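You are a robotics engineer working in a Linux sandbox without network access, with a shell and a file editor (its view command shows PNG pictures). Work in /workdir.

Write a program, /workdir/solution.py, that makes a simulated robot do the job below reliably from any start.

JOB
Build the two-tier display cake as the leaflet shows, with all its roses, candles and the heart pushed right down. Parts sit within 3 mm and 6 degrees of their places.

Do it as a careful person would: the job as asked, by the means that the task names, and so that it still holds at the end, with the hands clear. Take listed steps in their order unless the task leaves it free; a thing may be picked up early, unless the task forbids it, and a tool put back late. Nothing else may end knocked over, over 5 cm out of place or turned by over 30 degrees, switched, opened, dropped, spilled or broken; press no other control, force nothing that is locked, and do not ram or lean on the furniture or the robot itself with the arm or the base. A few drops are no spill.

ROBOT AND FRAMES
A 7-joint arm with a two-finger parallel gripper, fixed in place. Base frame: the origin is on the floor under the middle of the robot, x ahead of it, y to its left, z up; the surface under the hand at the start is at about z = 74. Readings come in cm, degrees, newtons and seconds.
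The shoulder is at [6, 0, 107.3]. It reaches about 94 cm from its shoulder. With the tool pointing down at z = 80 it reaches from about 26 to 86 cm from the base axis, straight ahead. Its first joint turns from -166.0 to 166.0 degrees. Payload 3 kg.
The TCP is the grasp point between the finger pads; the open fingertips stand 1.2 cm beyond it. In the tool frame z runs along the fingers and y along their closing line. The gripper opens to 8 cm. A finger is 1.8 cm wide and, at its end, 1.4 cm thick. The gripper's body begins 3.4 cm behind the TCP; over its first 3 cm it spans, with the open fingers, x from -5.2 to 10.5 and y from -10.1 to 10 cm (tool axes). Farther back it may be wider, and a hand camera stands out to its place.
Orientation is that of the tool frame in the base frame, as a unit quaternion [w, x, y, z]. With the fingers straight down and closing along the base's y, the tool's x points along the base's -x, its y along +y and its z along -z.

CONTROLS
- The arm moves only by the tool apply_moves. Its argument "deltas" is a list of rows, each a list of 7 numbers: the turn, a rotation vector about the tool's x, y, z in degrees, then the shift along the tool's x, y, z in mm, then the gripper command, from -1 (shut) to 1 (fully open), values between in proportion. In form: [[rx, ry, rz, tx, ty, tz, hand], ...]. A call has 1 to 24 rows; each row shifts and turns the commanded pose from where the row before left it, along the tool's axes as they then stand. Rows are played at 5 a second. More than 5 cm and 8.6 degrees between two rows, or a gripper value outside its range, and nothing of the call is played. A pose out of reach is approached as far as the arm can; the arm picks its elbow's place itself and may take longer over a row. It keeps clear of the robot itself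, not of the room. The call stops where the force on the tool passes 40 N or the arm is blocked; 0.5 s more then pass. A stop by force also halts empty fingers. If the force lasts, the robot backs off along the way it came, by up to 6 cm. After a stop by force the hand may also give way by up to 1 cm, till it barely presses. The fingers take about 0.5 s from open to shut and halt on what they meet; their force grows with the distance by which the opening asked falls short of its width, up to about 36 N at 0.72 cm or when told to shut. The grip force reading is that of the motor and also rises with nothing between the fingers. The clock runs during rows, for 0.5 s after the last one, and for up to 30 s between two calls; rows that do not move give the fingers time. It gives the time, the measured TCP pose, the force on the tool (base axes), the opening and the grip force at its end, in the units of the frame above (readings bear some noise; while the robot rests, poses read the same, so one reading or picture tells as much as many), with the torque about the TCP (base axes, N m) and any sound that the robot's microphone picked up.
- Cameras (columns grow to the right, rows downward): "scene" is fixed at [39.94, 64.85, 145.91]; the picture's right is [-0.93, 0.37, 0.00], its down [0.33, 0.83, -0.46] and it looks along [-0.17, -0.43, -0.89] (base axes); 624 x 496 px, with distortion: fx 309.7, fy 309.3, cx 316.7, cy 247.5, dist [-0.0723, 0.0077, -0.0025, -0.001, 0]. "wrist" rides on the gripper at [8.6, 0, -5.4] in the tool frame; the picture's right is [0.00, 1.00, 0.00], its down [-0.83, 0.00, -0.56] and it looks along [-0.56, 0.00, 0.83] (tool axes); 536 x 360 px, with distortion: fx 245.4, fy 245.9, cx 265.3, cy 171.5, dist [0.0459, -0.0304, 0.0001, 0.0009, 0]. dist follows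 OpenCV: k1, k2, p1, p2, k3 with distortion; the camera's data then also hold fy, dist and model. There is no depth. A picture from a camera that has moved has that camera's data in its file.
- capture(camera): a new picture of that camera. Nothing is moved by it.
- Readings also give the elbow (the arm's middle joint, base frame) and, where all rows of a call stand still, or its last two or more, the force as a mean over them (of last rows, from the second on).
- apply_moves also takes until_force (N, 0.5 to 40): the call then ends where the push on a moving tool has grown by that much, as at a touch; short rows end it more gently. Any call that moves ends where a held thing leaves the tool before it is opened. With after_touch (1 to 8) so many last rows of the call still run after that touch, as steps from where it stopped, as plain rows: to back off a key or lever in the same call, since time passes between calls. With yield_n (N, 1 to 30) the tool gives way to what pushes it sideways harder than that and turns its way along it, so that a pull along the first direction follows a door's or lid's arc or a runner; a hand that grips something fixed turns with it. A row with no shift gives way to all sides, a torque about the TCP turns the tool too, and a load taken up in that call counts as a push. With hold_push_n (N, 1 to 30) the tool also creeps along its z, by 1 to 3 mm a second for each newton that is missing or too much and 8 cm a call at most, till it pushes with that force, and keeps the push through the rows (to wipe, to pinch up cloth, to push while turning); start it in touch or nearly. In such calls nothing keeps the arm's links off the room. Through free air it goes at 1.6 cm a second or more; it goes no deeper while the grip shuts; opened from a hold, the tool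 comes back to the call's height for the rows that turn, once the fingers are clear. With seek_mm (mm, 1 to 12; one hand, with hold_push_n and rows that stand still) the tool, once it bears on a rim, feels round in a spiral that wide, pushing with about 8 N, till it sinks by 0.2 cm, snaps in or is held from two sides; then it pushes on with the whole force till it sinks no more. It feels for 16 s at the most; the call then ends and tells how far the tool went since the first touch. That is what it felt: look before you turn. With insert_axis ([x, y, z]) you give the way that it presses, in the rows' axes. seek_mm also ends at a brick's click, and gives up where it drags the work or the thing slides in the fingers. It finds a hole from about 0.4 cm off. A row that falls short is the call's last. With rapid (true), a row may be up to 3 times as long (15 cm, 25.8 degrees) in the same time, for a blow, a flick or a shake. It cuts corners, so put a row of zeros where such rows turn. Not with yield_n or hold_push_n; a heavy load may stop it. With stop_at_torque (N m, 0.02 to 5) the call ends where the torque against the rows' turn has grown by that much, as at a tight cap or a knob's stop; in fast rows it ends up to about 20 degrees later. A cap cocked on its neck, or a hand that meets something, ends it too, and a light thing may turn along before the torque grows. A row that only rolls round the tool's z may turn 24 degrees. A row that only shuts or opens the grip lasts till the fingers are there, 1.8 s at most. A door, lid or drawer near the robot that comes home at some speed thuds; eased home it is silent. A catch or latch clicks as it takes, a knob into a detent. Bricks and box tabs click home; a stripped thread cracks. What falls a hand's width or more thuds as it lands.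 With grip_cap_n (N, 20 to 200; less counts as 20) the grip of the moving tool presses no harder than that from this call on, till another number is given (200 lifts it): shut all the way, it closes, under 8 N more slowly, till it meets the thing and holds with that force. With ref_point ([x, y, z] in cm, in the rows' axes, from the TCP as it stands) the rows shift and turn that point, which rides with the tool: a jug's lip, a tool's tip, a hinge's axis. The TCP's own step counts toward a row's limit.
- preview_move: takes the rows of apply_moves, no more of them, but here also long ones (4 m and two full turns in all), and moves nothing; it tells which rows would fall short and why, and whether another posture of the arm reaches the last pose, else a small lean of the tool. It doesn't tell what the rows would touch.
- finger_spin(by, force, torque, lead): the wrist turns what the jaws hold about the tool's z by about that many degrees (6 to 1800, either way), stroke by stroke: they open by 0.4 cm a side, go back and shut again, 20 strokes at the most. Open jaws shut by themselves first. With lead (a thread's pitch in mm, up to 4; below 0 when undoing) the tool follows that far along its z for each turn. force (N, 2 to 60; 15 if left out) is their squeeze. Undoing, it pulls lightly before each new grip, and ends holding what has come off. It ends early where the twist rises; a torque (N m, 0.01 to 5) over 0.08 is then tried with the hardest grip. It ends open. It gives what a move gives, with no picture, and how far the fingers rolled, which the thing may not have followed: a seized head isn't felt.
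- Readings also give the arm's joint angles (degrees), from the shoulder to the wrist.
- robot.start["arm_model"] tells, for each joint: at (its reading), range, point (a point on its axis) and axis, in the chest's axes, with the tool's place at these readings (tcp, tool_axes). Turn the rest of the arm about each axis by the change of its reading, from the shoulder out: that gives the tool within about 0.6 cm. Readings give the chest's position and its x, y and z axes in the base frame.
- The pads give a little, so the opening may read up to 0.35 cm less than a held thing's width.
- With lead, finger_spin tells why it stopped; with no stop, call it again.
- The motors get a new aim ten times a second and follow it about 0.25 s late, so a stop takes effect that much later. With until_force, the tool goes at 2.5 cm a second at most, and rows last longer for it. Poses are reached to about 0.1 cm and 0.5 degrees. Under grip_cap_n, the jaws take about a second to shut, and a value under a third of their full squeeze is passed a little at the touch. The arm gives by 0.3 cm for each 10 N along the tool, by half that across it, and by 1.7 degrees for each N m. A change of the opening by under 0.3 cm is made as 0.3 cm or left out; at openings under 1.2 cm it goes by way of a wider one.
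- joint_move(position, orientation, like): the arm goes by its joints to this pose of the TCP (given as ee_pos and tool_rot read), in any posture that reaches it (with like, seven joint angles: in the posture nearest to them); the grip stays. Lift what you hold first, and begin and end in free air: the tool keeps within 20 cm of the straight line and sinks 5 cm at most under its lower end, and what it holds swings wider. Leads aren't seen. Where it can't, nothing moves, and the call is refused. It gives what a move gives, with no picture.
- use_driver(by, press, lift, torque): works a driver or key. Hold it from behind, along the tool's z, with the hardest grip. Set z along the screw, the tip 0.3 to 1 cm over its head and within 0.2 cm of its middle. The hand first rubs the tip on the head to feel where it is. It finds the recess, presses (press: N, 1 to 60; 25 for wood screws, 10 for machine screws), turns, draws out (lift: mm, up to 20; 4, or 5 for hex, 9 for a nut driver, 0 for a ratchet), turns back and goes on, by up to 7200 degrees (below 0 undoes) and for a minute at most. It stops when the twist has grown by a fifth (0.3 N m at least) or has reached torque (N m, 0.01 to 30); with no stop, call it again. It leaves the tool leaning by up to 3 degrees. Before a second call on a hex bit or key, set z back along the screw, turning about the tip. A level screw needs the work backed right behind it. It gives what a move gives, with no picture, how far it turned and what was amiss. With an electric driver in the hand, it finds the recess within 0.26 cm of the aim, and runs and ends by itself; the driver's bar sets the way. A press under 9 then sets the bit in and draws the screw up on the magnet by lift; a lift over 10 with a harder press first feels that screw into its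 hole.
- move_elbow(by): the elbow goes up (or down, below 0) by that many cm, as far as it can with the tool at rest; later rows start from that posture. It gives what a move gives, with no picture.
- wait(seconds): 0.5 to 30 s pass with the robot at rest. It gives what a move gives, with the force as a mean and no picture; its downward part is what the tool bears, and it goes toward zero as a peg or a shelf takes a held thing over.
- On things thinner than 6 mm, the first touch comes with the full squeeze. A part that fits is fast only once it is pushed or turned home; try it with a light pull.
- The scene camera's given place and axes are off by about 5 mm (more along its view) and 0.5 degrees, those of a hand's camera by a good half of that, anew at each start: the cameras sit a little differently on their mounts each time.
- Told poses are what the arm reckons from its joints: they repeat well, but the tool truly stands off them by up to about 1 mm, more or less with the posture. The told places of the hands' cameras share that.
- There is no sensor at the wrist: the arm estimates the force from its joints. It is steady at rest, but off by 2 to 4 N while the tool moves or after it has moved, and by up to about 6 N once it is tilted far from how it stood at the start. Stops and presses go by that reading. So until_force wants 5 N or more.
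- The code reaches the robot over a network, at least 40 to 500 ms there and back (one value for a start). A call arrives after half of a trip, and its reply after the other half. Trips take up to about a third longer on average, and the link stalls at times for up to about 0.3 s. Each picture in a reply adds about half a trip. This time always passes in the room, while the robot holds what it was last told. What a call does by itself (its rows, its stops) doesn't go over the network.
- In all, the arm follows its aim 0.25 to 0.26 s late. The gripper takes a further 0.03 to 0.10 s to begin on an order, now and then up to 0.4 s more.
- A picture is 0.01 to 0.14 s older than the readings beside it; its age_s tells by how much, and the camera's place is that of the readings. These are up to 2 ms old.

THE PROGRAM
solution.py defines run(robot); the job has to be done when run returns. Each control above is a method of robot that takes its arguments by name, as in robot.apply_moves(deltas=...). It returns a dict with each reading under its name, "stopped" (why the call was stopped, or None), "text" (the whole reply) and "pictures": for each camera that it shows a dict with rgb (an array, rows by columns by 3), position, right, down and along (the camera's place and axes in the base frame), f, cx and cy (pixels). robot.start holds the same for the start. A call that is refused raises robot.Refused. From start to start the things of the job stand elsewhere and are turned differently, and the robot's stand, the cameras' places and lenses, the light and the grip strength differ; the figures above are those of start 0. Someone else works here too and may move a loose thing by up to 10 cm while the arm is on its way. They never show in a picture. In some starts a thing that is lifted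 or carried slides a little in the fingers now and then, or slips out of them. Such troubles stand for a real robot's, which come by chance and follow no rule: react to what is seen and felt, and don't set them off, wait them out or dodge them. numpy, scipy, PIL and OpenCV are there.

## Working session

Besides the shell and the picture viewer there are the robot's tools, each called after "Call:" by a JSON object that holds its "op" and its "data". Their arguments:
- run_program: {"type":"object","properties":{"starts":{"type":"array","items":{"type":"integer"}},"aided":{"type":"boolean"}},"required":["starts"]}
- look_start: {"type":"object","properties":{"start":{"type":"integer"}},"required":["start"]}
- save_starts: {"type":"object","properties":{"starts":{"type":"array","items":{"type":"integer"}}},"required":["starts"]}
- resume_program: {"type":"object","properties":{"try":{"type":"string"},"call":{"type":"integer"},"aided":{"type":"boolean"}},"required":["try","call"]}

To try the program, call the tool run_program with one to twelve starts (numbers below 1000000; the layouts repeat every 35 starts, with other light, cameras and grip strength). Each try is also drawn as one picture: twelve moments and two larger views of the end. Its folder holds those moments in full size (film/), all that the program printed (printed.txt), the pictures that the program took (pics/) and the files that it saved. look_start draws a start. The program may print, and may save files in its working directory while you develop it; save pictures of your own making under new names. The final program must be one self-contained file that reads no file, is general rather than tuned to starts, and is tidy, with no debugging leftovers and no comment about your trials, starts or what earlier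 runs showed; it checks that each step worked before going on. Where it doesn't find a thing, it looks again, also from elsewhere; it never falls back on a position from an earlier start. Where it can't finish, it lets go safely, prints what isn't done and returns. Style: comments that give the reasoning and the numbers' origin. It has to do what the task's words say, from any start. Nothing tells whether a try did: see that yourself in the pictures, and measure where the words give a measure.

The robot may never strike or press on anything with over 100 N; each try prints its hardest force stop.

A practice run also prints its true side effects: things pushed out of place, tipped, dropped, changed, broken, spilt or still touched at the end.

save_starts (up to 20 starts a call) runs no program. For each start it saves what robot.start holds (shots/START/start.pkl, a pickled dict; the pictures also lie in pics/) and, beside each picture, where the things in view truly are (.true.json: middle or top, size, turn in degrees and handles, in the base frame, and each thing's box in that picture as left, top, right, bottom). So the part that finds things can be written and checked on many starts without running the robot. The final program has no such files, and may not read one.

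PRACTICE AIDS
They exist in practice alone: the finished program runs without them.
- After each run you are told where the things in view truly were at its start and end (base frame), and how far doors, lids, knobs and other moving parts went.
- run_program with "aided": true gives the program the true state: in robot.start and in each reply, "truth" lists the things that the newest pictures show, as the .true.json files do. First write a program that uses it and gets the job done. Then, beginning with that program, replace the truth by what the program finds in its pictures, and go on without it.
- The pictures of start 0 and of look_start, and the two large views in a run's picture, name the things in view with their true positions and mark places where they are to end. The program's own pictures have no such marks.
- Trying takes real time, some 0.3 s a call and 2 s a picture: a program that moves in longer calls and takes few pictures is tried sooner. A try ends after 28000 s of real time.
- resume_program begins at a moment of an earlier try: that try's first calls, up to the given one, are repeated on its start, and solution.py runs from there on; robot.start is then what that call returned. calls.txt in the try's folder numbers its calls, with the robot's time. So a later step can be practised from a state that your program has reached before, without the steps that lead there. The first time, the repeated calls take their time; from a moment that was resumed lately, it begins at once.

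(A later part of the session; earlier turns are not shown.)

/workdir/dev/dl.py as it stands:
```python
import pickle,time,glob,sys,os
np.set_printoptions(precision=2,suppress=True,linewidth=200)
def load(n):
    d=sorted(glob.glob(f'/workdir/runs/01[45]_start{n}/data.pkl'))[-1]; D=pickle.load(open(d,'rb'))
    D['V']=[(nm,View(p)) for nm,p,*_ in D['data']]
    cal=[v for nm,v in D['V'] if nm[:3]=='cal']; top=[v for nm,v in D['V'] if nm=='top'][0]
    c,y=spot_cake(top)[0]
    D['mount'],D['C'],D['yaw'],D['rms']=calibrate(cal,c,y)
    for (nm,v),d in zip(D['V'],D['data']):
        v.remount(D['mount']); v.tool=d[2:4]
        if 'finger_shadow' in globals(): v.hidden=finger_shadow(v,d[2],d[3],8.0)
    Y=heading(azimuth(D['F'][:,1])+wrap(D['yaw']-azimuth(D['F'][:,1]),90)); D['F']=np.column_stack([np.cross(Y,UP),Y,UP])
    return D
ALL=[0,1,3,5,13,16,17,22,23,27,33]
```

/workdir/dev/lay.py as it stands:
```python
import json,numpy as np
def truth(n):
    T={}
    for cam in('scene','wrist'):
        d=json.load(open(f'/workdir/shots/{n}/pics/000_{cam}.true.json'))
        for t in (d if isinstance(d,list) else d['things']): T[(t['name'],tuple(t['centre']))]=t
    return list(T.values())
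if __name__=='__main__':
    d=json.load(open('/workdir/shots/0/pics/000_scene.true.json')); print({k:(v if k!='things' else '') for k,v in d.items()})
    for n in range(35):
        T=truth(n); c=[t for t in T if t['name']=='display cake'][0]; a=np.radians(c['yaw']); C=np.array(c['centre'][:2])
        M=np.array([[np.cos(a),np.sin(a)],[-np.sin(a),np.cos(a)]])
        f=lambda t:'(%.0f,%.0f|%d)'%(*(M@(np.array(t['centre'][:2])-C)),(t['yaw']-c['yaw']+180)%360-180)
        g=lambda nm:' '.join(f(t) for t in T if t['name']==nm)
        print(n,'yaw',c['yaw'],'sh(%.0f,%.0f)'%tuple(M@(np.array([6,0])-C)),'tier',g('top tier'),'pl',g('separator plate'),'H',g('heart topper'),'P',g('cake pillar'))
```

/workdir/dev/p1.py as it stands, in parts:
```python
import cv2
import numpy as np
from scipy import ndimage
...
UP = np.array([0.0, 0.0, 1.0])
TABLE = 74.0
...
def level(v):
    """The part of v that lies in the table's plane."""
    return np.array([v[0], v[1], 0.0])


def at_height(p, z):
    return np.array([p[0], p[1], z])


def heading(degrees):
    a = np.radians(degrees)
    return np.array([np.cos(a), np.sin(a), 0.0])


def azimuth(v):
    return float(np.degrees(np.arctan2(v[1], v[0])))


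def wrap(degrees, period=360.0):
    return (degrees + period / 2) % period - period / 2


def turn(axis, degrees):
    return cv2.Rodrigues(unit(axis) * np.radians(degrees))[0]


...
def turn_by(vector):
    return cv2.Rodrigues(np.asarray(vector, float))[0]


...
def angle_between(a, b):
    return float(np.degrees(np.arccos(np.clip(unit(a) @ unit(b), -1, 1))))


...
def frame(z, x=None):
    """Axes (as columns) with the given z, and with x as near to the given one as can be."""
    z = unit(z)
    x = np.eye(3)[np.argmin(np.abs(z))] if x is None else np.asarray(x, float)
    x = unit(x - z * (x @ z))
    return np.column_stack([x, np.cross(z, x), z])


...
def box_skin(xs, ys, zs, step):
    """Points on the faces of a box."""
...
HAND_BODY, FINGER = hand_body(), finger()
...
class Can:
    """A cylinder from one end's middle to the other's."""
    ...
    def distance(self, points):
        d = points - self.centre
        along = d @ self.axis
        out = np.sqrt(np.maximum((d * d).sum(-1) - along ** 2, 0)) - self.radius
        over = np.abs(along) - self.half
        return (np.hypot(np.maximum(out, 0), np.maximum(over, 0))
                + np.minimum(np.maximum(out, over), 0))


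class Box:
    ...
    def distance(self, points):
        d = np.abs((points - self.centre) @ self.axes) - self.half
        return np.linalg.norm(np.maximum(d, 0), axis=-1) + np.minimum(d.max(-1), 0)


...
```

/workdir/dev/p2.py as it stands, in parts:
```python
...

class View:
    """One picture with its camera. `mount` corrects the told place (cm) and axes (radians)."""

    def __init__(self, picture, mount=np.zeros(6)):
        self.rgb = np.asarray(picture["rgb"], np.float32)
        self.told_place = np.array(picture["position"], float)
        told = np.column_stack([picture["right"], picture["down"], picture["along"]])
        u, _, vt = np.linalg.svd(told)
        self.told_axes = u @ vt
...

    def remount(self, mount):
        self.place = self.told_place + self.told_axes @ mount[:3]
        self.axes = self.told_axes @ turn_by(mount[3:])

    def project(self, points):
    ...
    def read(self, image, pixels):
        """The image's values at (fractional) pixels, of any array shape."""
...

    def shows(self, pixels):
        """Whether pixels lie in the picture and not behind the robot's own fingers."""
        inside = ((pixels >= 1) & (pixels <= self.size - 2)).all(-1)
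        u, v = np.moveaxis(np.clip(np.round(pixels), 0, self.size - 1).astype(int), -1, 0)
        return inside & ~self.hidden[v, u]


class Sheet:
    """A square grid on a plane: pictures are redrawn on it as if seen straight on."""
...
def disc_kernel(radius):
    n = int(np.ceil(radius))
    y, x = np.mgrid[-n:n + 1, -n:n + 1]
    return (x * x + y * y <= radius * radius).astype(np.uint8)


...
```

View /workdir/tmp/a.png

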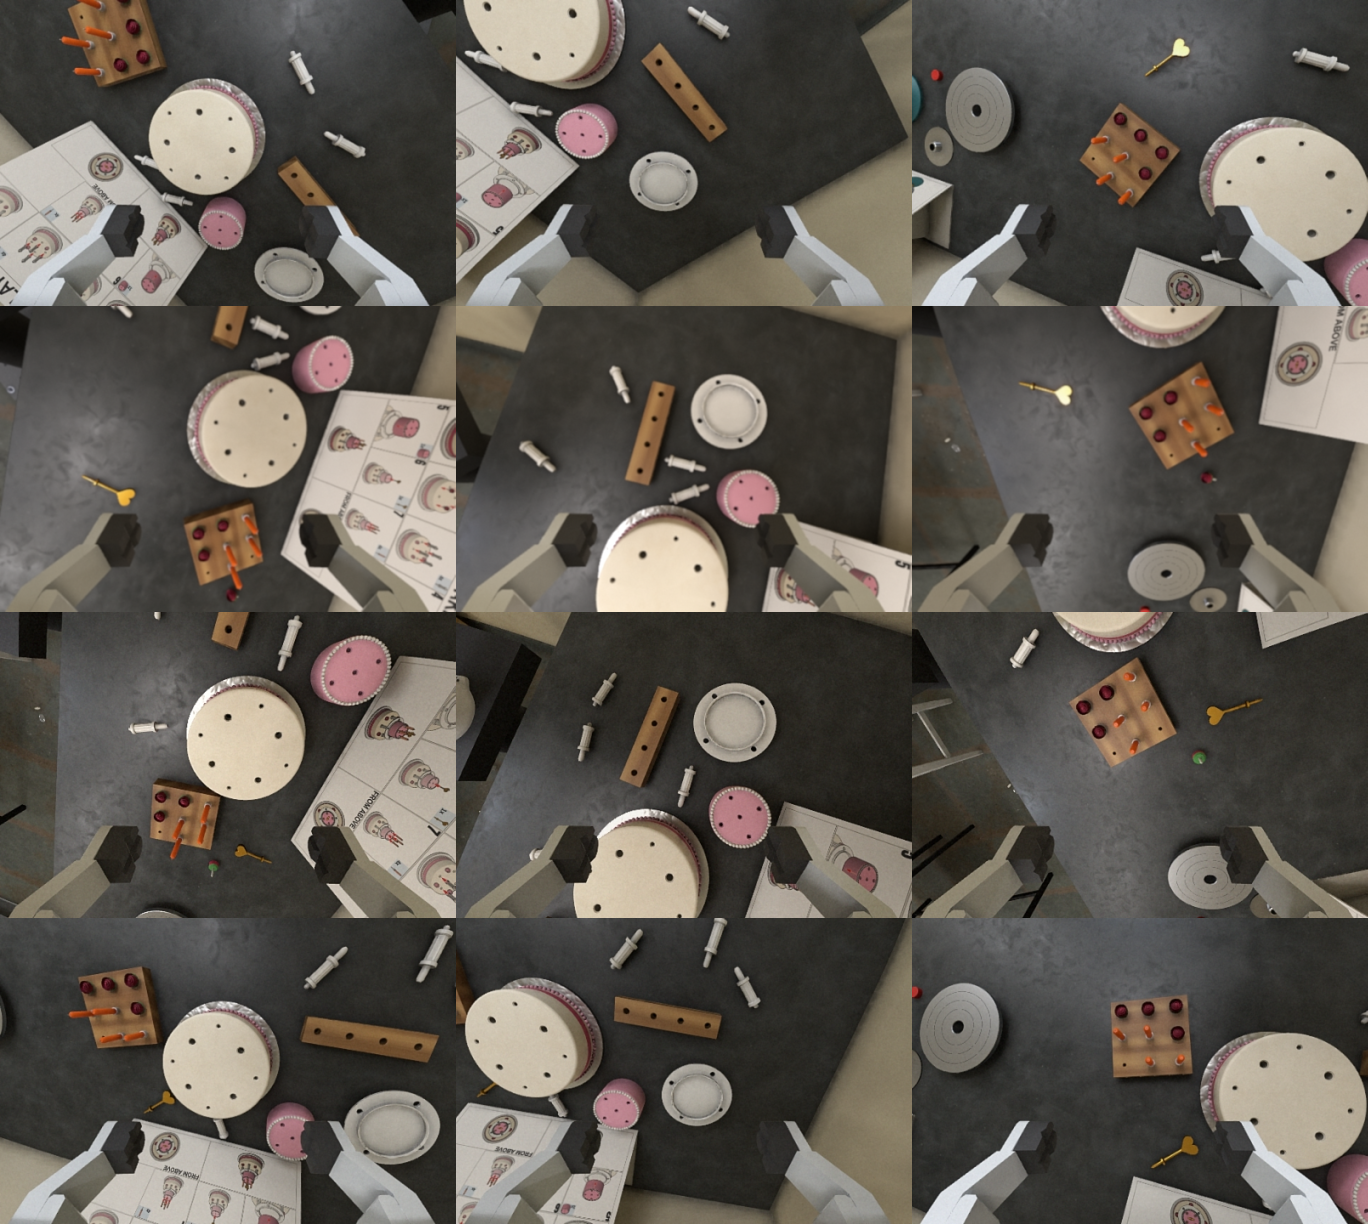

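```bash
cd /workdir; cat > tmp/c1.py <<'E'
exec(''.join(open('/workdir/dev/%s.py'%p).read() for p in ('p1','p2','p3','dl')))
def col(v,P):
    px=v.project(np.array(P,float).reshape(-1,3)); ok=v.shows(px)&(px[:,1]<235)
    return v.read(v.rgb,px[ok]) if ok.any() else np.empty((0,3))
def f(c):
    if not len(c): return '-'
    c=np.median(c,0)+4; return '%3d %.2f %5.2f'%(c[0],np.log(c[0]/c[1]),np.log(c[1]/c[2]))
for n in ALL:
    D=load(n); V=dict(D['V']); T=D['truth']; out=[]
    ring=lambda c,r,z:[at_height(c,z)+heading(a)*r for a in range(0,360,20)]
    out.append('cream '+f(col(V['top'],ring(D['C'],3,82.2)))+' o '+f(col(V['o_mid'],ring(D['C'],3,82.2))))
    t=[t for t in T if t['name']=='top tier'][0]; out.append('pink '+f(col(V['top tier'],ring(t['centre'],1.5,79.5))))
    t=[t for t in T if t['name']=='separator plate'][0]; out.append('plate '+f(col(V['separator plate'],ring(t['centre'],3,77.4))))
    out.append('rose '+f(col(V['block'],[p for t in T if t['name']=='sugar rose' for p in ring(t['centre'],.6,78.5)])))
    out.append('cand '+f(col(V['block2'],[at_height(t['centre'],z) for t in T if t['name']=='cake candle' for z in (79,80,81,82)])))
    out.append('wood '+f(col(V['block'],[p for t in T if t['name']=='sugar rose' for p in ring(t['centre'],2.2,77)])))
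    t=[t for t in T if t['name']=='heart topper'][0]; c=np.array(t['centre'])-heading(t['yaw']+90)*3.4
    out.append('gold '+f(col(V['heart topper'],ring(c,.5,74.8)))); out.append('tab '+f(col(V['heart topper'],ring(c,4,74))))
    print('%2d'%n,'|'.join(out))
ims=[]
def crop(v,c,h=55,s=3):
    u=v.project(np.array(c,float)).round().astype(int); im=np.pad(v.rgb,((h,h),(h,h),(0,0)))[u[1]:u[1]+2*h,u[0]:u[0]+2*h]; return cv2.resize(im,(330,330),interpolation=cv2.INTER_CUBIC)
for n in (3,13):
    D=load(n); V=dict(D['V']); t=[t for t in D['truth'] if t['name']=='sugar rose' and t['tilt']>10][0]; print(t); ims.append(crop(V['sugar rose'],t['centre'],35))
d=pickle.load(open('runs/017_start2/data.pkl','rb'))['data']; print([x[0] for x in d][:14])
for x in [x for x in d if x[5]<3][1:3]: ims.append(cv2.resize(x[1]['rgb'][170:350,175:355].astype(np.float32),(330,330),interpolation=cv2.INTER_CUBIC))
d=pickle.load(open('runs/026_start2/data.pkl','rb'))['data']
ims.append(cv2.resize(d[18][1]['rgb'][160:360,165:365].astype(np.float32),(330,330),interpolation=cv2.INTER_CUBIC))
ims.append(cv2.resize(d[15][1]['rgb'][20:200,135:315].astype(np.float32),(330,330),interpolation=cv2.INTER_CUBIC))
d=pickle.load(open('runs/019_start2/data.pkl','rb'))['data']; print([x[0] for x in d][-14:])
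for x in [x for x in d if x[0]=='plate top'][:1]+[x for x in d if x[0]=='top'][-1:]: ims.append(cv2.resize(x[1]['rgb'][0:300,115:415].astype(np.float32),(330,330),interpolation=cv2.INTER_CUBIC))
cv2.imwrite('tmp/a.png',np.vstack([np.hstack(ims[:4]),np.hstack(ims[4:8])])[...,::-1].clip(0,255).astype(np.uint8))
E
python3 tmp/c1.py
```

```text
 0 cream 195 0.07  0.11 o 200 0.07  0.09|pink 207 0.35 -0.09|plate 189 0.04  0.03|rose  94 1.27 -0.42|cand 196 0.90  1.45|wood 133 0.30  0.33|gold 228 0.27  1.00|tab  74 0.01 -0.00
 1 cream 205 0.05  0.10 o 216 0.05  0.10|pink 202 0.33 -0.08|plate 151 0.03  0.10|rose  83 1.27 -0.41|cand 137 0.96  1.40|wood 125 0.29  0.33|gold 223 0.24  1.00|tab  66 -0.01 -0.01
 3 cream 211 0.09  0.13 o 199 0.09  0.14|pink 175 0.40 -0.03|plate 181 0.07  0.10|rose  88 1.26 -0.34|cand 182 0.92  1.64|wood 143 0.27  0.31|gold 185 0.33  1.17|tab  78 0.02  0.04
 5 cream 163 0.05  0.14 o 166 0.05  0.12|pink 151 0.33 -0.05|plate 131 0.03  0.09|rose  56 1.32 -0.32|cand 162 0.88  1.62|wood 110 0.22  0.24|gold 172 0.28  1.10|tab  54 0.04  0.01
13 cream 209 0.08  0.15 o 226 0.07  0.14|pink 211 0.36 -0.06|plate 161 0.06  0.13|rose  83 1.02 -0.31|cand 185 0.88  1.51|wood 139 0.28  0.31|gold 250 0.07  0.58|tab  78 0.03  0.14
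16 cream 180 0.05  0.11 o 176 0.05  0.11|pink 152 0.37 -0.04|plate 147 0.02  0.08|rose  81 1.27 -0.43|cand 163 0.90  1.57|wood 117 0.29  0.34|gold  93 0.35  1.35|tab  42 -0.00  0.05
17 cream 190 0.05  0.14 o 201 0.05  0.12|pink 217 0.33 -0.06|plate 150 0.04  0.10|rose  94 1.18 -0.36|cand 194 0.88  1.58|wood 128 0.31  0.32|gold 126 0.32  1.21|tab  55 0.00  0.07
22 cream 191 0.02  0.10 o 199 0.02  0.10|pink 185 0.30 -0.08|plate 126 0.01  0.10|rose  75 1.29 -0.43|cand 133 0.93  1.04|wood 113 0.29  0.35|gold 142 0.28  1.11|tab  58 -0.05  0.11
23 cream 174 0.05  0.11 o 210 0.06  0.10|pink 151 0.39 -0.04|plate 134 0.04  0.09|rose  75 1.30 -0.43|cand 181 0.88  1.64|wood 110 0.29  0.33|gold 104 0.33  1.26|tab  47 0.00  0.04
27 cream 224 0.08  0.13 o 201 0.08  0.14|pink 227 0.35 -0.05|plate 189 0.06  0.10|rose 102 1.28 -0.37|cand 208 0.92  1.52|wood 152 0.33  0.36|gold 248 0.28  1.04|tab  90 0.04  0.04
33 cream 235 0.08  0.14 o 199 0.10  0.16|pink 160 0.41  0.01|plate 168 0.08  0.16|rose 102 1.28 -0.35|cand 179 0.94  1.75|wood 145 0.34  0.38|gold 219 0.25  0.94|tab  63 0.05  0.06
{'name': 'sugar rose', 'centre': [88.4, 21.9, 74.9], 'size': [2.6, 2.6, 4.2], 'yaw': 163.0, 'tilt': 67, 'foot_top_z': [72.6, 77.1]}
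{'name': 'sugar rose', 'centre': [68.2, -48.0, 76.1], 'size': [2.6, 2.6, 4.2], 'yaw': -177.0, 'tilt': 180, 'foot_top_z': [74.0, 78.2]}
['top', 'cal0', 'cal1', 'cal2', 'cal3', 'rose hover', 'rose grip', 'rose lifted', 'rose over', 'rose near', 'rose in', 'rose done', 'rose hover', 'rose grip']
['plate near', 'plate in', 'plate done', 'plate top', 'tier hover', 'tier grip', 'tier lifted', 'tier high', 'tier over', 'tier near', 'tier in', 'tier open', 'tier done', 'tier top']Traceback (most recent call last):
  File "/workdir/tmp/c1.py", line 32, in <module>
    cv2.imwrite('tmp/a.png',np.vstack([np.hstack(ims[:4]),np.hstack(ims[4:8])])[...,::-1].clip(0,255).astype(np.uint8))
                            ~~~~~~~~~^^^^^^^^^^^^^^^^^^^^^^^^^^^^^^^^^^^^^^^^^^
    return _nx.concatenate(arrs, 0, dtype=dtype, casting=casting)
           ~~~~~~~~~~~~~~~^^^^^^^^^^^^^^^^^^^^^^^^^^^^^^^^^^^^^^^
ValueError: all the input array dimensions except for the concatenation axis must match exactly, but along dimension 1, the array at index 0 has size 1320 and the array at index 1 has size 990
```

View /workdir/tmp/a.png

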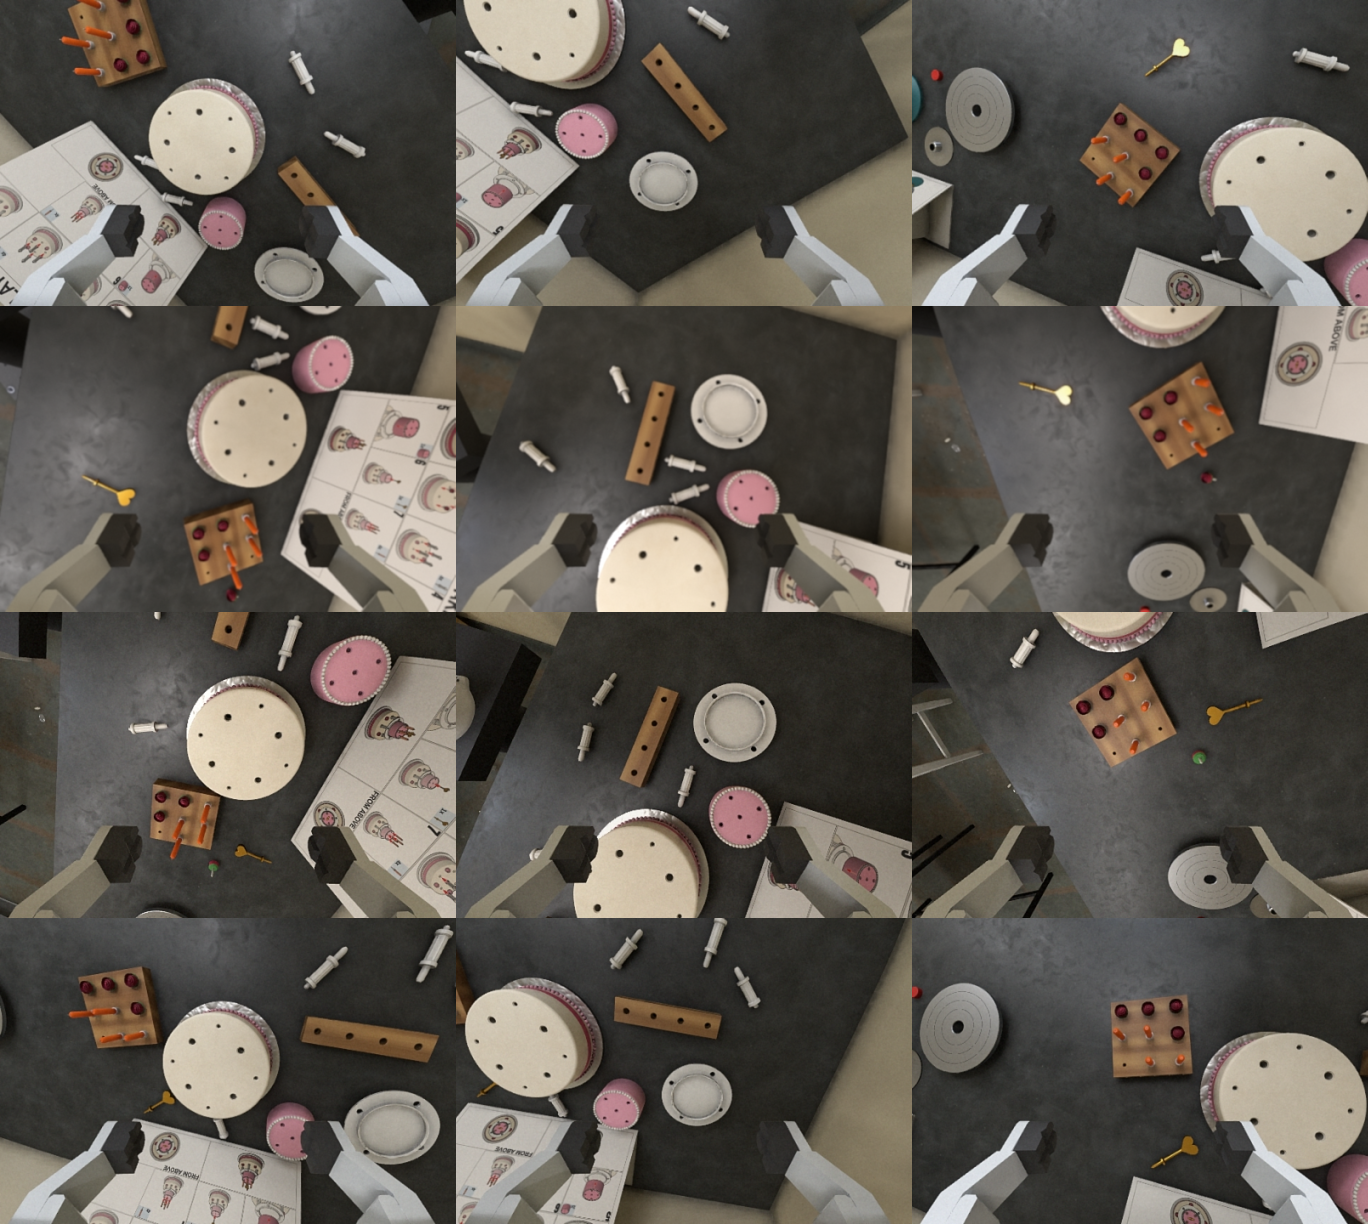

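```bash
cd /workdir; python3 - <<'E'
s=open('tmp/c1.py').read()
s=s.replace("for n in ALL:","for n in []:").replace("+[x for x in d if x[0]=='top'][-1:]","+[x for x in pickle.load(open('runs/018_start2/data.pkl','rb'))['data'] if x[0]=='top'][-1:]").replace("print([x[0] for x in d][:14])","").replace("print([x[0] for x in d][-14:])","").replace("print(t); ","")
open('tmp/c1.py','w').write(s)
E
rm tmp/a.png; python3 tmp/c1.py
```

```text
(no output)
```

View /workdir/tmp/a.png

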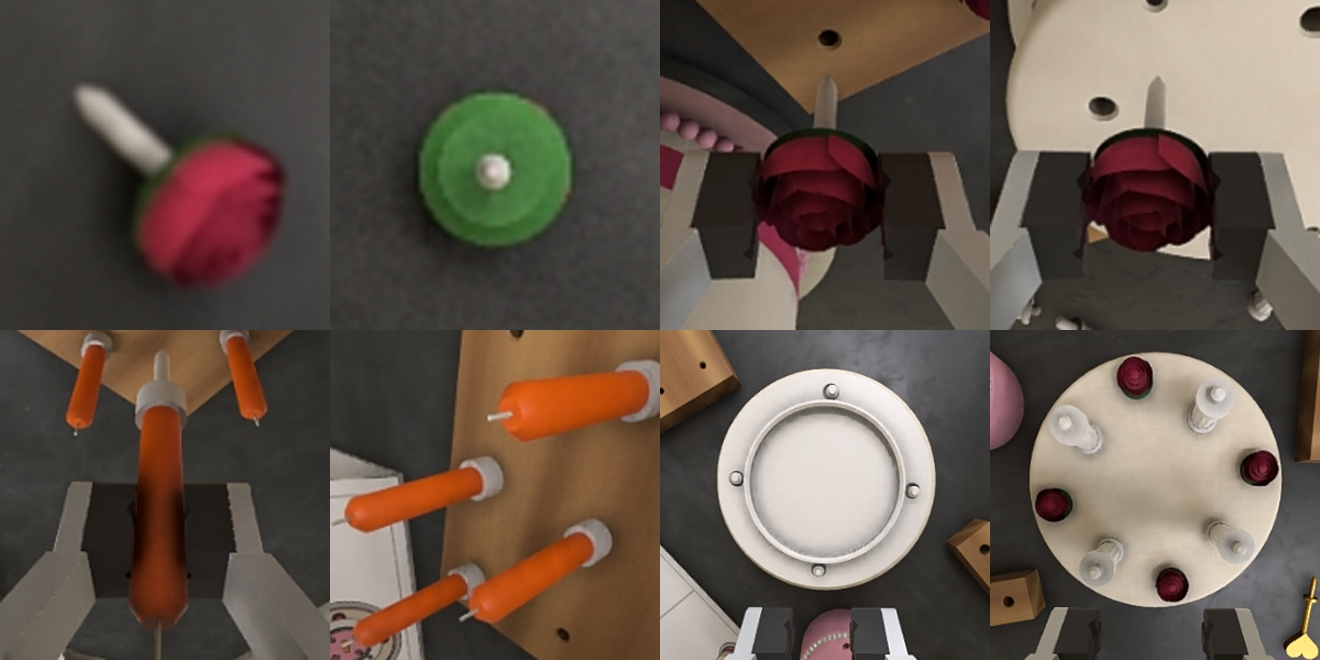

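```bash
cd /workdir/dev; python3 - <<'E'
s=open('p1.py').read()
s=s.replace('''        return (np.hypot(np.maximum(out, 0), np.maximum(over, 0))
                + np.minimum(np.maximum(out, over), 0))
''','''        return (np.hypot(np.maximum(out, 0), np.maximum(over, 0))
                + np.minimum(np.maximum(out, over), 0))
''')
open('p1.py','w').write(s)
s=open('p2.py').read()
a=s.index('class View:'); b=s.index('    def remount')
s=s[:a]+'''def ramp(values, zero, one):
    return np.clip((values - zero) / (one - zero), 0, 1)


def colour_classes(rgb):
    """How much each pixel looks like each colour of the kit, from 0 to 1.

    The bounds lie halfway between the colours' log ratios, red/green and green/blue: wood
    (0.3, 0.35), gold (0.3, 1.1), orange (0.9, 1.5), pink (0.35, -0.05), red (1.3, -0.4).
    """
    red, green, blue = np.moveaxis(np.log(cv2.GaussianBlur(rgb, (0, 0), 0.6) + 4), -1, 0)
    warm, yellow = red - green, green - blue
    golden = yellow - 1.3 * warm
    plain = ramp(np.abs(warm), 0.24, 0.14)
    return {
        # Graded, since the table's sheen comes near to a shaded white.
        "white": ramp(green, np.log(55), np.log(200)) * plain * ramp(yellow, 0.4, 0.25),
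        "beige": plain * ramp(yellow, 0.14, 0.24) * ramp(green, np.log(45), np.log(65)),
        "wood": (ramp(warm, 0.12, 0.22) * ramp(warm, 0.7, 0.55) * ramp(yellow, 0.08, 0.2)
                 * ramp(golden, 0.45, 0.25)),
        "gold": ramp(golden, 0.15, 0.4) * ramp(warm, 0.7, 0.55) * ramp(warm, -0.2, -0.05),
        "orange": ramp(warm, 0.55, 0.75) * ramp(yellow, 0.3, 0.7),
        "pink": ramp(warm, 0.15, 0.27) * ramp(warm, 0.9, 0.7) * ramp(yellow, 0.2, 0.08),
        "red": ramp(warm, 0.45, 0.8) * ramp(yellow, 0.3, 0.0),
        "green": ramp(warm, -0.08, -0.25) * ramp(yellow, 0.1, 0.3)}


class View:
    """One picture with its camera.

    `mount` corrects the told place (cm) and axes (radians), `gains` the colours.
    """

    def __init__(self, picture, mount=np.zeros(6), gains=1.0):
        self.rgb = (np.asarray(picture["rgb"]) * gains).astype(np.float32)
        self.told_place = np.array(picture["position"], float)
        told = np.column_stack([picture["right"], picture["down"], picture["along"]])
        u, _, vt = np.linalg.svd(told)
        self.told_axes = u @ vt
        self.focal = np.array([picture["f"], picture.get("fy", picture["f"])], float)
        self.middle = np.array([picture["cx"], picture["cy"]], float)
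        self.bend = np.array(picture.get("dist", np.zeros(5)), float)
        self.size = np.array(self.rgb.shape[1::-1])
        self.hidden = np.zeros(self.rgb.shape[:2], bool)
        self.remount(mount)

    @cached_property
    def classes(self):
        return colour_classes(self.rgb)

'''+s[b:]
s=s.replace('''    def shows(self, pixels):''','''    def shadow(self, bodies, margin):
        """The pixels that convex bodies, each given by its corners, cover."""
        mask = np.zeros(self.hidden.shape, np.uint8)
        for corners in bodies:
            ahead = corners[(corners - self.place) @ self.axes[:, 2] > 1]
            if len(ahead) > 2:
                hull = cv2.convexHull(np.round(self.project(ahead)).astype(np.int32))
                cv2.fillConvexPoly(mask, hull, 1)
        return cv2.dilate(mask, disc_kernel(margin)) > 0

    def hide_fingers(self, p, R, opening):
        tip, root = (FINGER[part] + [0, opening / 2, 0]
                     for part in (FINGER[:, 2] > -0.8, FINGER[:, 2] < -0.3))
        root = np.vstack([root, root - [0, 0, 1.6]])
        self.hidden = self.shadow([(part * [1, side, 1]) @ R.T + p
                                   for part in (tip, root) for side in (1, -1)], 4)

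    def shows(self, pixels):''')
open('p2.py','w').write(s)
s=open('p1.py').read()
s=s.replace("import cv2\n","from functools import cached_property\n\nimport cv2\n",1)
open('p1.py','w').write(s)
s=open('dl.py').read()
s=s.replace("if 'finger_shadow' in globals(): v.hidden=finger_shadow(v,d[2],d[3],8.0)","v.hide_fingers(d[2],d[3],8.0)")
open('dl.py','w').write(s)
E
cat > p4.py <<'E'


# --------------------------------------------------------------------------------------
# The things' shapes, as convex pieces (cm, measured on close pictures and by touch)
# --------------------------------------------------------------------------------------

class Turned:
    """A round piece, given by (height, radius) along the thing's own z."""

    def __init__(self, colour, *profile):
        self.colour = colour
        heights, radii = np.array(profile, float).T
        self.low, self.high, self.radius = heights[0], heights[-1], radii.max()
        circle = np.array([heading(a) for a in range(0, 360, 18 if self.radius < 2 else 6)])
        self.corners = np.vstack([circle * r + UP * z for z, r in profile])

    def solid(self, p, R):
        return Can(p + R[:, 2] * self.low, p + R[:, 2] * self.high, self.radius)


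class Angular:
    """Any other convex piece, given by its corners."""

    def __init__(self, colour, corners):
        self.colour, self.corners = colour, corners

    def solid(self, p, R):
        low, high = self.corners.min(0), self.corners.max(0)
        return Box(p + R @ (low + high) / 2, R, high - low)


def brick(colour, length, width, height):
    return Angular(colour, box_skin((-length / 2, length / 2), (-width / 2, width / 2),
                                    (0, height), 4))


def heart_half(side):
    lobe = [(side * 0.87 + 0.92 * x, 8.65 + 0.92 * z) for x, z, _ in map(heading, range(0, 360, 20))]
    return Angular("gold", np.array([(x, y, z) for x, z in lobe + [(0, 6.45)] for y in (-0.4, 0.4)]))


# Spiked parts have their origin at the spike's tip, the others in the middle of their foot.
# The first piece has the colour that the thing is sought by.
SHAPES = {
    "rose": [Turned("red", (2.8, 1.2), (3.3, 1.3), (3.8, 1.15), (4.2, 0.7)),
             Turned("green", (2.4, 0.85), (2.7, 1.22), (2.8, 1.22)),
             Turned("white", (0, 0.05), (0.4, 0.27), (2.4, 0.27))],
    "pillar": [Turned("white", (3.25, 0.85), (6.75, 0.85)),
               Turned("white", (0, 0.25), (0.5, 0.52), (2.4, 0.52)),
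               Turned("white", (2.4, 1.1), (3.1, 1.1), (3.25, 0.85)),
               Turned("white", (6.75, 0.85), (6.95, 1.1), (7.55, 1.1)),
               Turned("white", (7.55, 0.4), (8.1, 0.4), (8.3, 0.25))],
    "candle": [Turned("orange", (3.3, 0.52), (8.3, 0.52), (8.7, 0.2)),
               Turned("white", (2.4, 0.75), (3.3, 0.75)),
               Turned("white", (0, 0.05), (0.4, 0.27), (2.4, 0.27))],
    "heart": [heart_half(1), heart_half(-1),
              Turned("gold", (2.75, 0.22), (6.8, 0.22)),
              Turned("gold", (2.35, 0.68), (2.75, 0.68)),
              Turned("gold", (0, 0.05), (0.4, 0.25), (2.35, 0.25))],
    "plate": [Turned("white", (0, 7.5), (0.4, 7.5)), Turned("white", (0.4, 5.5), (1.2, 5.5))],
    "tier": [Turned("pink", (0, 5), (5.5, 5))],
    "cake": [Turned("white", (1.2, 9.9), (8.2, 9.9)), Turned("white", (0, 11.8), (1.2, 11.8))],
    "block": [brick("wood", 15, 15, 3)],
    "bar": [brick("wood", 20, 4.5, 3)],
    "riser": [Turned("wood", (0, 3.5), (3, 3.5))],
    "leaflet": [brick("white", 42, 0.6, 31)]}


class Thing:
    """A thing of one of these shapes, with the place and the axes of its own frame."""

    def __init__(self, kind, p, R=np.eye(3)):
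        self.kind, self.p, self.R = kind, np.asarray(p, float), R
        self.pieces = SHAPES[kind]

    def point(self, local):
        return self.p + np.asarray(local, float) @ self.R.T

    def moved(self, shift, R=np.eye(3), about=np.zeros(3)):
        return Thing(self.kind, about + R @ (self.p - about) + shift, R @ self.R)

    @property
    def axis(self):
        return self.R[:, 2]

    @property
    def yaw(self):
        return azimuth(self.R[:, 0])

    @cached_property
    def bodies(self):
        return [self.point(piece.corners) for piece in self.pieces]

    @cached_property
    def middle(self):
        corners = np.vstack([piece.corners for piece in self.pieces])
        return self.point((corners.min(0) + corners.max(0)) / 2)

    @cached_property
    def solids(self):
        return [piece.solid(self.p, self.R) for piece in self.pieces]


# --------------------------------------------------------------------------------------
# Fitting a shape's outline to the edges in pictures
# --------------------------------------------------------------------------------------

def outline(thing, view, screens):
    """Visible points on a thing's outline: own-frame places, outward normals, their pieces."""
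    found, hulls = [], []
    for number, body in enumerate(thing.bodies):
        if ((body - view.place) @ view.axes[:, 2]).min() < 1:
            continue
        pixels = view.project(body)
        ring = cv2.convexHull(pixels.astype(np.float32), returnPoints=False).ravel()
        sides = np.roll(pixels[ring], -1, 0) - pixels[ring]
        lengths = np.linalg.norm(sides, axis=1) + 1e-9
        normals = sides[:, ::-1] * [1, -1] / lengths[:, None]
        ends = np.cumsum(lengths)
        along = np.arange(0, ends[-1], max(2.0, ends[-1] / 160))
        side = np.searchsorted(ends, along)
        share = (1 - (ends[side] - along) / lengths[side])[:, None]
        corners = thing.pieces[number].corners
        places = corners[ring][side] * (1 - share) + corners[np.roll(ring, -1)][side] * share
        found.append((places, normals[side], np.full(len(side), number)))
        hulls.append((number, normals, (pixels[ring] * normals).sum(1)))
    if not found:
        return np.empty((0, 3)), np.empty((0, 2)), np.empty(0, int)
    places, normals, numbers = (np.concatenate(column) for column in zip(*found))
    points = thing.point(places)
    pixels = view.project(points)
    keep = view.shows(pixels + 2 * normals) & view.shows(pixels - 2 * normals)
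    for number, facing, offsets in hulls:
        keep &= (numbers == number) | ((pixels @ facing.T - offsets).max(1) > 0.7)
    to_eye = (view.place - points) / np.linalg.norm(view.place - points, axis=1)[:, None]
    sight = points[:, None] + to_eye[:, None] * np.geomspace(0.6, 16, 11)[:, None]
    for solid in screens:
        if solid.distance(thing.middle) < 22:
            keep &= solid.distance(sight).min(1) > 0.1
    return places[keep], normals[keep], numbers[keep]


def edges(thing, view, places, normals, numbers, span):
    """Along each normal, within `span` pixels: the best edge's offset and strength.

    Also how much more like the piece's colour it is inside of the outline than outside.
    """
    steps = np.arange(-span - 2, span + 2.1, 0.5)
    line = view.project(thing.point(places))[:, None] + steps[:, None] * normals[:, None]
    beside = normals[:, None, ::-1] * [1, -1]
    colours = sum(view.read(view.rgb, line + beside * by) for by in (-1, 0, 1)) / 3
    like = np.zeros(line.shape[:2])
    for number in np.unique(numbers):
        image = view.classes[thing.pieces[number].colour]
        like[numbers == number] = view.read(image, line[numbers == number])
    change = np.linalg.norm(colours[:, 4:] - colours[:, :-4], axis=2)
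    before, here, after = change[:, 1:-3], change[:, 2:-2], change[:, 3:-1]
    inside, outside, offsets = like[:, :-8], like[:, 8:], steps[4:-4]
    # A change of 40 grey levels is a sure edge: stronger ones mustn't outweigh it by much.
    score = ((here >= before) & (here > after)) * here / (here + 25) \
        * (0.2 + inside) * (1.3 - outside) * np.exp(-(offsets / span) ** 2)
    rows, best = np.arange(len(line)), np.argmax(score, 1)
    a, b, c = before[rows, best], here[rows, best], after[rows, best]
    offset = offsets[best] + 0.25 * np.clip((c - a) / np.maximum(2 * b - a - c, 1e-3), -1, 1)
    middle = len(offsets) // 2
    return offset, b * (score[rows, best] > 0), like[:, middle + 1] - like[:, middle + 8]


class Fit:
    """A thing moved so that its outline lies on the edges that some views show.

    `slack` tells how far off it may have been: cm along and degrees about `axes`, round
    `pivot`. `screens` are solids that may hide it. Of the result, `support` is the share of
    the outline that lies on edges, `contrast` how well the colours agree, `count` how many
    points of the outline were seen.
    """

    def __init__(self, thing, views, slack, screens=(), spans=(6, 4, 3, 2, 2), axes=np.eye(3),
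                 pivot=None):
        self.start, self.views, self.screens, self.axes = thing, views, screens, axes
        self.pivot = thing.middle if pivot is None else pivot
        self.slack = np.concatenate([slack[:3], np.radians(slack[3:])])
        self.change = np.zeros(6)
        for span in spans:
            self.improve(span)
        self.thing = self.posed(self.change)
        misses, strengths, contrasts, _ = self.measure(2)
        self.count = len(misses)
        self.support = float(np.sum((np.abs(misses) < 1.2) & (strengths > 10)) / max(self.count, 20))
        self.contrast = float(contrasts.sum() / max(self.count, 20))

    def posed(self, change):
        shift, spin = (change * self.slack).reshape(2, 3)
        return self.start.moved(self.axes @ shift, turn_by(self.axes @ spin), self.pivot)

    def measure(self, span):
        thing = self.posed(self.change)
        nudged = [self.posed(self.change + 1e-3 * np.eye(6)[i]) for i in range(6)]
        found = [(np.empty(0), np.empty(0), np.empty(0), np.empty((0, 6)))]
        for view in self.views:
            places, normals, numbers = outline(thing, view, self.screens)
            if len(places):
                pixels = view.project(thing.point(places))
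                slopes = [((view.project(other.point(places)) - pixels) * normals).sum(1) / 1e-3
                          for other in nudged]
                found.append((*edges(thing, view, places, normals, numbers, span),
                              np.column_stack(slopes)))
        return [np.concatenate(column) for column in zip(*found)]

    def improve(self, span):
        misses, strengths, _, slopes = self.measure(span)
        # Neighbours err alike, so a whole outline counts as 25 points good to half a pixel.
        trust = ramp(strengths, 5, 20) * min(1, 25 / max(len(misses), 1)) / 0.5 ** 2
        step = np.zeros(6)
        for _ in range(4):
            weights = trust / (1 + ((misses - slopes @ step) / (0.4 * span)) ** 2)
            step = np.linalg.solve(slopes.T * weights @ slopes + np.eye(6),
                                   slopes.T @ (weights * misses) - self.change)
        self.change = self.change + step


# --------------------------------------------------------------------------------------
# Searching the table
# --------------------------------------------------------------------------------------

def resting(kind, tilt, height):
    return Thing(kind, UP * height, turn([1, 0, 0], tilt))


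# How each thing can come to rest on a level surface, and the turn after which it looks alike.
RESTS = {"rose": [(resting("rose", 67, 0.08), 360), (resting("rose", 180, 4.2), 1)],
         "pillar": [(resting("pillar", 90, 1.1), 360)],
         "candle": [(resting("candle", 92.7, 0.88), 360)],
         "heart": [(resting("heart", 93, 0.83), 360)],
         "plate": [(resting("plate", 0, 3), 1), (resting("plate", 0, 0), 1)],
         "tier": [(resting("tier", 0, 0), 1)],
         "cake": [(resting("cake", 0, 0), 1)],
         "block": [(resting("block", 0, 0), 90)],
         "bar": [(resting("bar", 0, 0), 180)],
         "riser": [(resting("riser", 0, 0), 1)]}
ON_SURFACE = np.array([2, 2, 0.02, 0.3, 0.3, 15])


def footprint(thing):
    """Seen from above: sample points in each colour of a thing and just round it."""
    step = 0.05
    half = int((np.abs(np.vstack(thing.bodies) - thing.middle)[:, :2].max() + 1.5) / step)
    canvas = np.zeros((2 * half, 2 * half), np.uint8)
    colours = list(dict.fromkeys(piece.colour for piece in thing.pieces))
    for piece, body in sorted(zip(thing.pieces, thing.bodies), key=lambda pair: pair[1][:, 2].max()):
        cells = np.round((body - thing.middle)[:, :2] / step + half).astype(np.int32)
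        cv2.fillConvexPoly(canvas, cv2.convexHull(cells), 1 + colours.index(piece.colour))

    def sample(mask):
        cells = np.argwhere(mask)[:, ::-1]
        return (cells[np.random.default_rng(0).permutation(len(cells))[:70]] - half) * step

    away = ndimage.distance_transform_edt(canvas == 0) * step
    inside = {colour: sample(canvas == 1 + i) for i, colour in enumerate(colours)
              if (canvas == 1 + i).sum() * step ** 2 > 0.6}
    return inside, sample((away > 0.3) & (away < 1.0))


def blend(sheet, views, covered, colours):
    """The colour classes on a sheet, as a mean of the views that see each cell."""
    total, maps = np.zeros(sheet.x.shape), {colour: 0 for colour in colours}
    for view, mask in zip(views, covered):
        pixels = view.project(sheet.points)
        ray = sheet.points - view.place
        # A steep, near view is sharper and less upset by a thing's height.
        weight = (ray[..., 2] / (ray * ray).sum(-1)) ** 2 * view.shows(pixels) \
            * (view.read(mask.astype(np.float32), pixels) < 0.5)
        total += weight
        for colour in colours:
            maps[colour] += weight * view.read(view.classes[colour], pixels)
    return {colour: (maps[colour] / (total + 1e-12)).astype(np.float32) for colour in colours}, total > 0


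def match(sheet, maps, seen, cells, inside, outside, yaws):
    """For each cell the best yaw of a footprint, and how well it then agrees (0 to 1)."""
    shares = {colour: 0.3 if i else 1.0 for i, colour in enumerate(inside)}
    scores = []
    for yaw in yaws:
        def mean(points, colour):
            offsets = np.round(points @ turn(UP, yaw)[:2, :2].T / sheet.step).astype(int)
            row, column = np.moveaxis(np.clip(cells[:, None] + offsets[:, ::-1], 0, 2 * sheet.count), -1, 0)
            return maps[colour][row, column].sum(1) / (seen[row, column].sum(1) + 1e-6), \
                seen[row, column].mean(1)

        score = 0
        for colour, points in inside.items():
            (within, shown), (around, shown_around) = mean(points, colour), mean(outside, colour)
            score = score + shares[colour] * (within - around) * ramp(shown, 0.15, 0.8) \
                * ramp(shown_around, 0.1, 0.4)
        scores.append(score / sum(shares.values()))
    return np.asarray(yaws)[np.argmax(scores, 0)], np.max(scores, 0)


def search(kind, views, others, centre, half, surface=TABLE, least=0.2):
    """Likely poses of a thing that rests within `half` cm of a centre, the best first."""
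    covered = [view.shadow([body for other in others for body in other.bodies
                            if body[:, 2].max() > surface + 0.5], 2) for view in views]
    found = []
    for rest, period in RESTS[kind]:
        inside, outside = footprint(rest)
        size = np.abs(outside).max()
        # Upright things are known by their top, lying ones by their widest section.
        height = rest.bodies[0][:, 2].max() if rest.axis[2] > 0.99 else rest.bodies[0][:, 2].mean()
        sheet = Sheet(at_height(centre, surface + height), half + size, 0.25 if size < 6.5 else 0.5)
        maps, seen = blend(sheet, views, covered, inside)
        main = next(iter(maps.values()))
        blur = 0.8 / sheet.step if rest.axis[2] < 0.99 else 0.4 * size / sheet.step
        bump = cv2.GaussianBlur(main, (0, 0), blur) - cv2.GaussianBlur(main, (0, 0), 2.5 * blur)
        bump = cv2.dilate(bump, disc_kernel(4)) * (np.hypot(sheet.x, sheet.y) < half)
        cells = np.argwhere(bump > 0.04)
        cells = cells[np.argsort(-bump[bump > 0.04])[:5000]]
        if not len(cells):
            continue
        yaws, scores = match(sheet, maps, seen, cells, inside, outside,
                             np.arange(0, period, min(12, 70 / size)))
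        for i in np.argsort(-scores)[:np.sum(scores > least)]:
            place = sheet.point(*cells[i])
            if all(np.linalg.norm(level(place - thing.middle)) > 1.8 or thing.axis[2] != rest.axis[2]
                   for _, thing in found):
                shift = at_height(place - rest.middle, surface)
                found.append((scores[i], rest.moved(shift, turn(UP, yaws[i]), level(rest.middle))))
    return [thing for _, thing in sorted(found, key=lambda f: -f[0])]
E
cat > ../tmp/s1.py <<'E'
exec(''.join(open('/workdir/dev/%s.py'%p).read() for p in ('p1','p2','p3','p4','dl')))
NM={'pillar':'cake pillar','heart':'heart topper','rose':'sugar rose','tier':'top tier','plate':'separator plate','candle':'cake candle'}
def draw(v,things,screens=()):
    im=cv2.resize(v.rgb,None,fx=2,fy=2,interpolation=cv2.INTER_CUBIC).clip(0,255).astype(np.uint8).copy()
    for t in things:
        pl,n,k=outline(t,v,screens)
        for u in v.project(t.point(pl)): cv2.circle(im,tuple(np.round(u*2+.5).astype(int)),1,(0,255,0),-1)
    im[cv2.morphologyEx(cv2.resize(v.hidden.astype(np.uint8),None,fx=2,fy=2),cv2.MORPH_GRADIENT,np.ones((2,2)))>0]=(0,200,255)
    return im
if __name__=='__main__':
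  for n in [int(a) for a in sys.argv[1:]]:
    D=load(n); V=[v for nm,v in D['V'] if nm[:2]=='o_']; F=D['F']; C=at_height(D['C'],74)
    cake=Thing('cake',C,F); leaf=Thing('leaflet',C+F[:,1]*20.7,F@turn([1,0,0],-30))
    f=Fit(leaf,V,np.array([3,3,.05,5,.2,10]),cake.solids,(12,8,4,2,2),axes=F,pivot=leaf.p); leaf=f.thing
    print(n,'leaf',F.T@(leaf.p-C),round(angle_between(leaf.axis,UP),1),round(wrap(leaf.yaw-cake.yaw),1),'%.2f %.2f'%(f.support,f.contrast))
    known=[cake,leaf]
    for kind in ('tier','plate','block','bar','pillar','heart','rose','candle'):
        t0=time.time(); c=search(kind,V,known,C,62); t1=time.time(); out=[]; fits=[]
        for t in c[:9 if kind=='pillar' else 3]:
            f=Fit(t,V,ON_SURFACE,[s for k in known for s in k.solids]); fits.append(f)
            tr=[np.array(u['centre']) for u in D['truth'] if u['name']==NM.get(kind)]
            e=min(np.linalg.norm(u-f.thing.middle) for u in tr) if tr else -1
            out.append('%.2f/%.2f/%d e%.1f'%(f.support,f.contrast,f.count,e))
        print('  ',kind,len(c),'%.1fs %.1fs'%(t1-t0,time.time()-t1),' | '.join(out))
        if kind in('tier','plate','block','bar'): known.append(max(fits,key=lambda f:f.support*f.contrast).thing)
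        elif kind!='candle': known+=[f.thing for f in fits if f.support*f.contrast>.15]
    cv2.imwrite('/workdir/tmp/a.png',np.vstack([draw(v,known) for v in V[:2]])[...,::-1])
E
cd ..; python3 tmp/s1.py 3 13 23 1
```

```text
3 leaf [-2.12 20.07 -0.01] 43.2 -1.6 0.47 0.30
   tier 12 0.2s 0.1s 0.99/0.22/200 e0.1 | 0.99/0.22/200 e0.1 | 0.24/0.08/187 e3.8
   plate 126 0.4s 0.1s 1.00/0.89/160 e0.2 | 0.23/0.06/179 e1.7 | 0.27/0.11/162 e2.0
   block 99 0.4s 0.1s 0.86/0.77/320 e-1.0 | 0.23/0.13/320 e-1.0 | 0.47/0.21/318 e-1.0
   bar 180 0.5s 0.1s 0.91/0.66/202 e-1.0 | 0.74/0.43/194 e-1.0 | 0.61/0.39/219 e-1.0
   pillar 91 0.9s 0.3s 0.97/0.77/115 e0.2 | 1.00/0.78/52 e0.2 | 0.94/0.69/77 e0.1 | 1.00/0.69/107 e0.2 | 0.73/0.59/109 e1.6 | 0.76/0.56/49 e1.8 | 0.70/0.47/60 e1.7 | 0.81/0.44/108 e1.5 | 0.70/0.47/60 e1.7
   heart 9 0.2s 0.3s 0.95/0.39/153 e0.1 | 0.32/0.14/146 e6.4 | 0.46/0.24/105 e6.3
   rose 6 0.5s 0.1s 0.97/0.84/29 e0.2 | 0.50/0.43/52 e2.0 | 0.57/0.35/56 e1.8
   candle 8 0.3s 0.1s 0.47/0.34/58 e8.6 | 0.46/0.31/52 e6.7 | 0.45/0.33/58 e8.6
13 leaf [-1.11 19.66  0.04] 26.6 0.5 0.98 0.71
   tier 12 0.2s 0.1s 0.55/0.45/239 e0.5 | 0.54/0.24/234 e0.9 | 0.43/0.31/242 e0.7
   plate 49 0.2s 0.1s 1.00/0.88/150 e0.0 | 0.42/0.03/151 e2.4 | 0.34/0.08/164 e1.7
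   block 96 0.4s 0.1s 0.98/0.76/300 e-1.0 | 0.60/0.26/303 e-1.0 | 0.38/0.19/305 e-1.0
   bar 178 0.6s 0.1s 0.94/0.80/193 e-1.0 | 0.44/0.43/181 e-1.0 | 0.66/0.49/175 e-1.0
   pillar 63 0.8s 0.3s 0.96/0.75/136 e0.1 | 0.98/0.56/55 e0.0 | 0.94/0.58/64 e0.0 | 0.83/0.60/121 e1.6 | 0.74/0.40/54 e1.6 | 0.91/0.56/113 e0.2 | 0.72/0.40/53 e1.6 | 0.53/0.36/117 e1.8 | 0.55/0.35/120 e1.8
   heart 36 0.7s 0.2s 0.96/0.78/135 e0.1 | 0.35/0.31/125 e6.0 | 0.53/0.29/138 e0.5
   rose 1 0.3s 0.1s 0.93/0.38/27 e0.1
   candle 0 0.2s 0.0s 
23 leaf [-0.01 20.64  0.01] 26.2 0.0 0.99 0.79
   tier 14 0.2s 0.1s 0.89/0.55/205 e0.1 | 0.13/0.05/215 e4.0 | 0.50/0.15/208 e1.5
   plate 51 0.2s 0.1s 1.00/0.84/241 e0.1 | 0.41/0.07/218 e2.1 | 0.47/0.10/221 e2.0
   block 98 0.4s 0.1s 0.97/0.79/349 e-1.0 | 0.30/0.14/352 e-1.0 | 0.54/0.26/351 e-1.0
   bar 169 0.4s 0.1s 0.97/0.90/334 e-1.0 | 0.76/0.66/314 e-1.0 | 0.71/0.61/343 e-1.0
   pillar 63 0.9s 0.3s 1.00/0.72/61 e0.1 | 0.96/0.57/53 e0.4 | 0.95/0.67/144 e0.1 | 0.74/0.37/69 e2.1 | 0.93/0.64/155 e0.1 | 0.85/0.57/123 e1.7 | 0.75/0.51/60 e1.6 | 0.63/0.43/158 e1.5 | 0.51/0.30/159 e1.4
   heart 32 0.4s 0.2s 0.54/0.40/92 e6.3 | 0.89/0.75/156 e0.0 | 0.33/0.30/117 e6.3
   rose 0 0.3s 0.0s 
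   candle 0 0.2s 0.0s 
1 leaf [ 0.14 20.46  0.  ] 29.0 0.4 0.99 0.75
   tier 14 0.2s 0.1s 0.88/0.37/258 e0.4 | 0.88/0.37/258 e0.4 | 0.33/0.16/257 e1.2
   plate 67 0.2s 0.1s 1.00/0.82/200 e0.3 | 0.32/0.07/198 e2.3 | 1.00/0.82/199 e0.3
   block 98 0.3s 0.1s 0.81/0.81/278 e-1.0 | 0.43/0.23/288 e-1.0 | 0.33/0.23/288 e-1.0
   bar 150 0.4s 0.1s 0.94/0.92/223 e-1.0 | 0.78/0.70/214 e-1.0 | 0.66/0.62/244 e-1.0
   pillar 82 1.0s 0.3s 0.90/0.62/98 e0.4 | 1.00/0.70/143 e0.2 | 0.51/0.35/115 e0.9 | 1.00/0.70/130 e0.2 | 0.70/0.49/127 e1.6 | 0.76/0.46/97 e1.6 | 0.71/0.50/145 e1.6 | 0.56/0.32/100 e1.4 | 0.57/0.24/107 e2.4
   heart 7 0.3s 0.2s 0.97/0.33/77 e0.4 | 0.32/0.09/100 e5.6 | 0.38/0.12/78 e6.7
   rose 0 0.3s 0.0s 
   candle 21 0.4s 0.1s 0.42/0.24/67 e7.7 | 0.40/0.22/65 e7.7 | 0.38/0.22/65 e7.7
```

```bash
cd /workdir; python3 - <<'E'
import sys; sys.path.insert(0,'dev')
from lay import *
k=0
for n in range(35):
    for t in truth(n):
        if t['name'] in('leaflet','plate riser','decoration block','pillar block','display cake') and k<12 and (t['name']=='leaflet' or n<2): print(n,t); k+=1
E
sed -i 's/for v in V\[:2\]/for v in V[:1]/; s/np.vstack(\[draw/np.hstack([draw/' tmp/s1.py; python3 tmp/s1.py 13 >/dev/null
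```

```text
0 {'name': 'display cake', 'centre': [54.2, 49.9, 78.1], 'size': [23.6, 23.6, 8.2], 'yaw': -45.0, 'tilt': 0, 'foot_top_z': [74.0, 82.2], 'box': [327, 80, 476, 210]}
1 {'name': 'display cake', 'centre': [63.6, -8.0, 78.1], 'size': [23.6, 23.6, 8.2], 'yaw': -90.0, 'tilt': 0, 'foot_top_z': [74.0, 82.2], 'box': [206, 150, 314, 254]}
```

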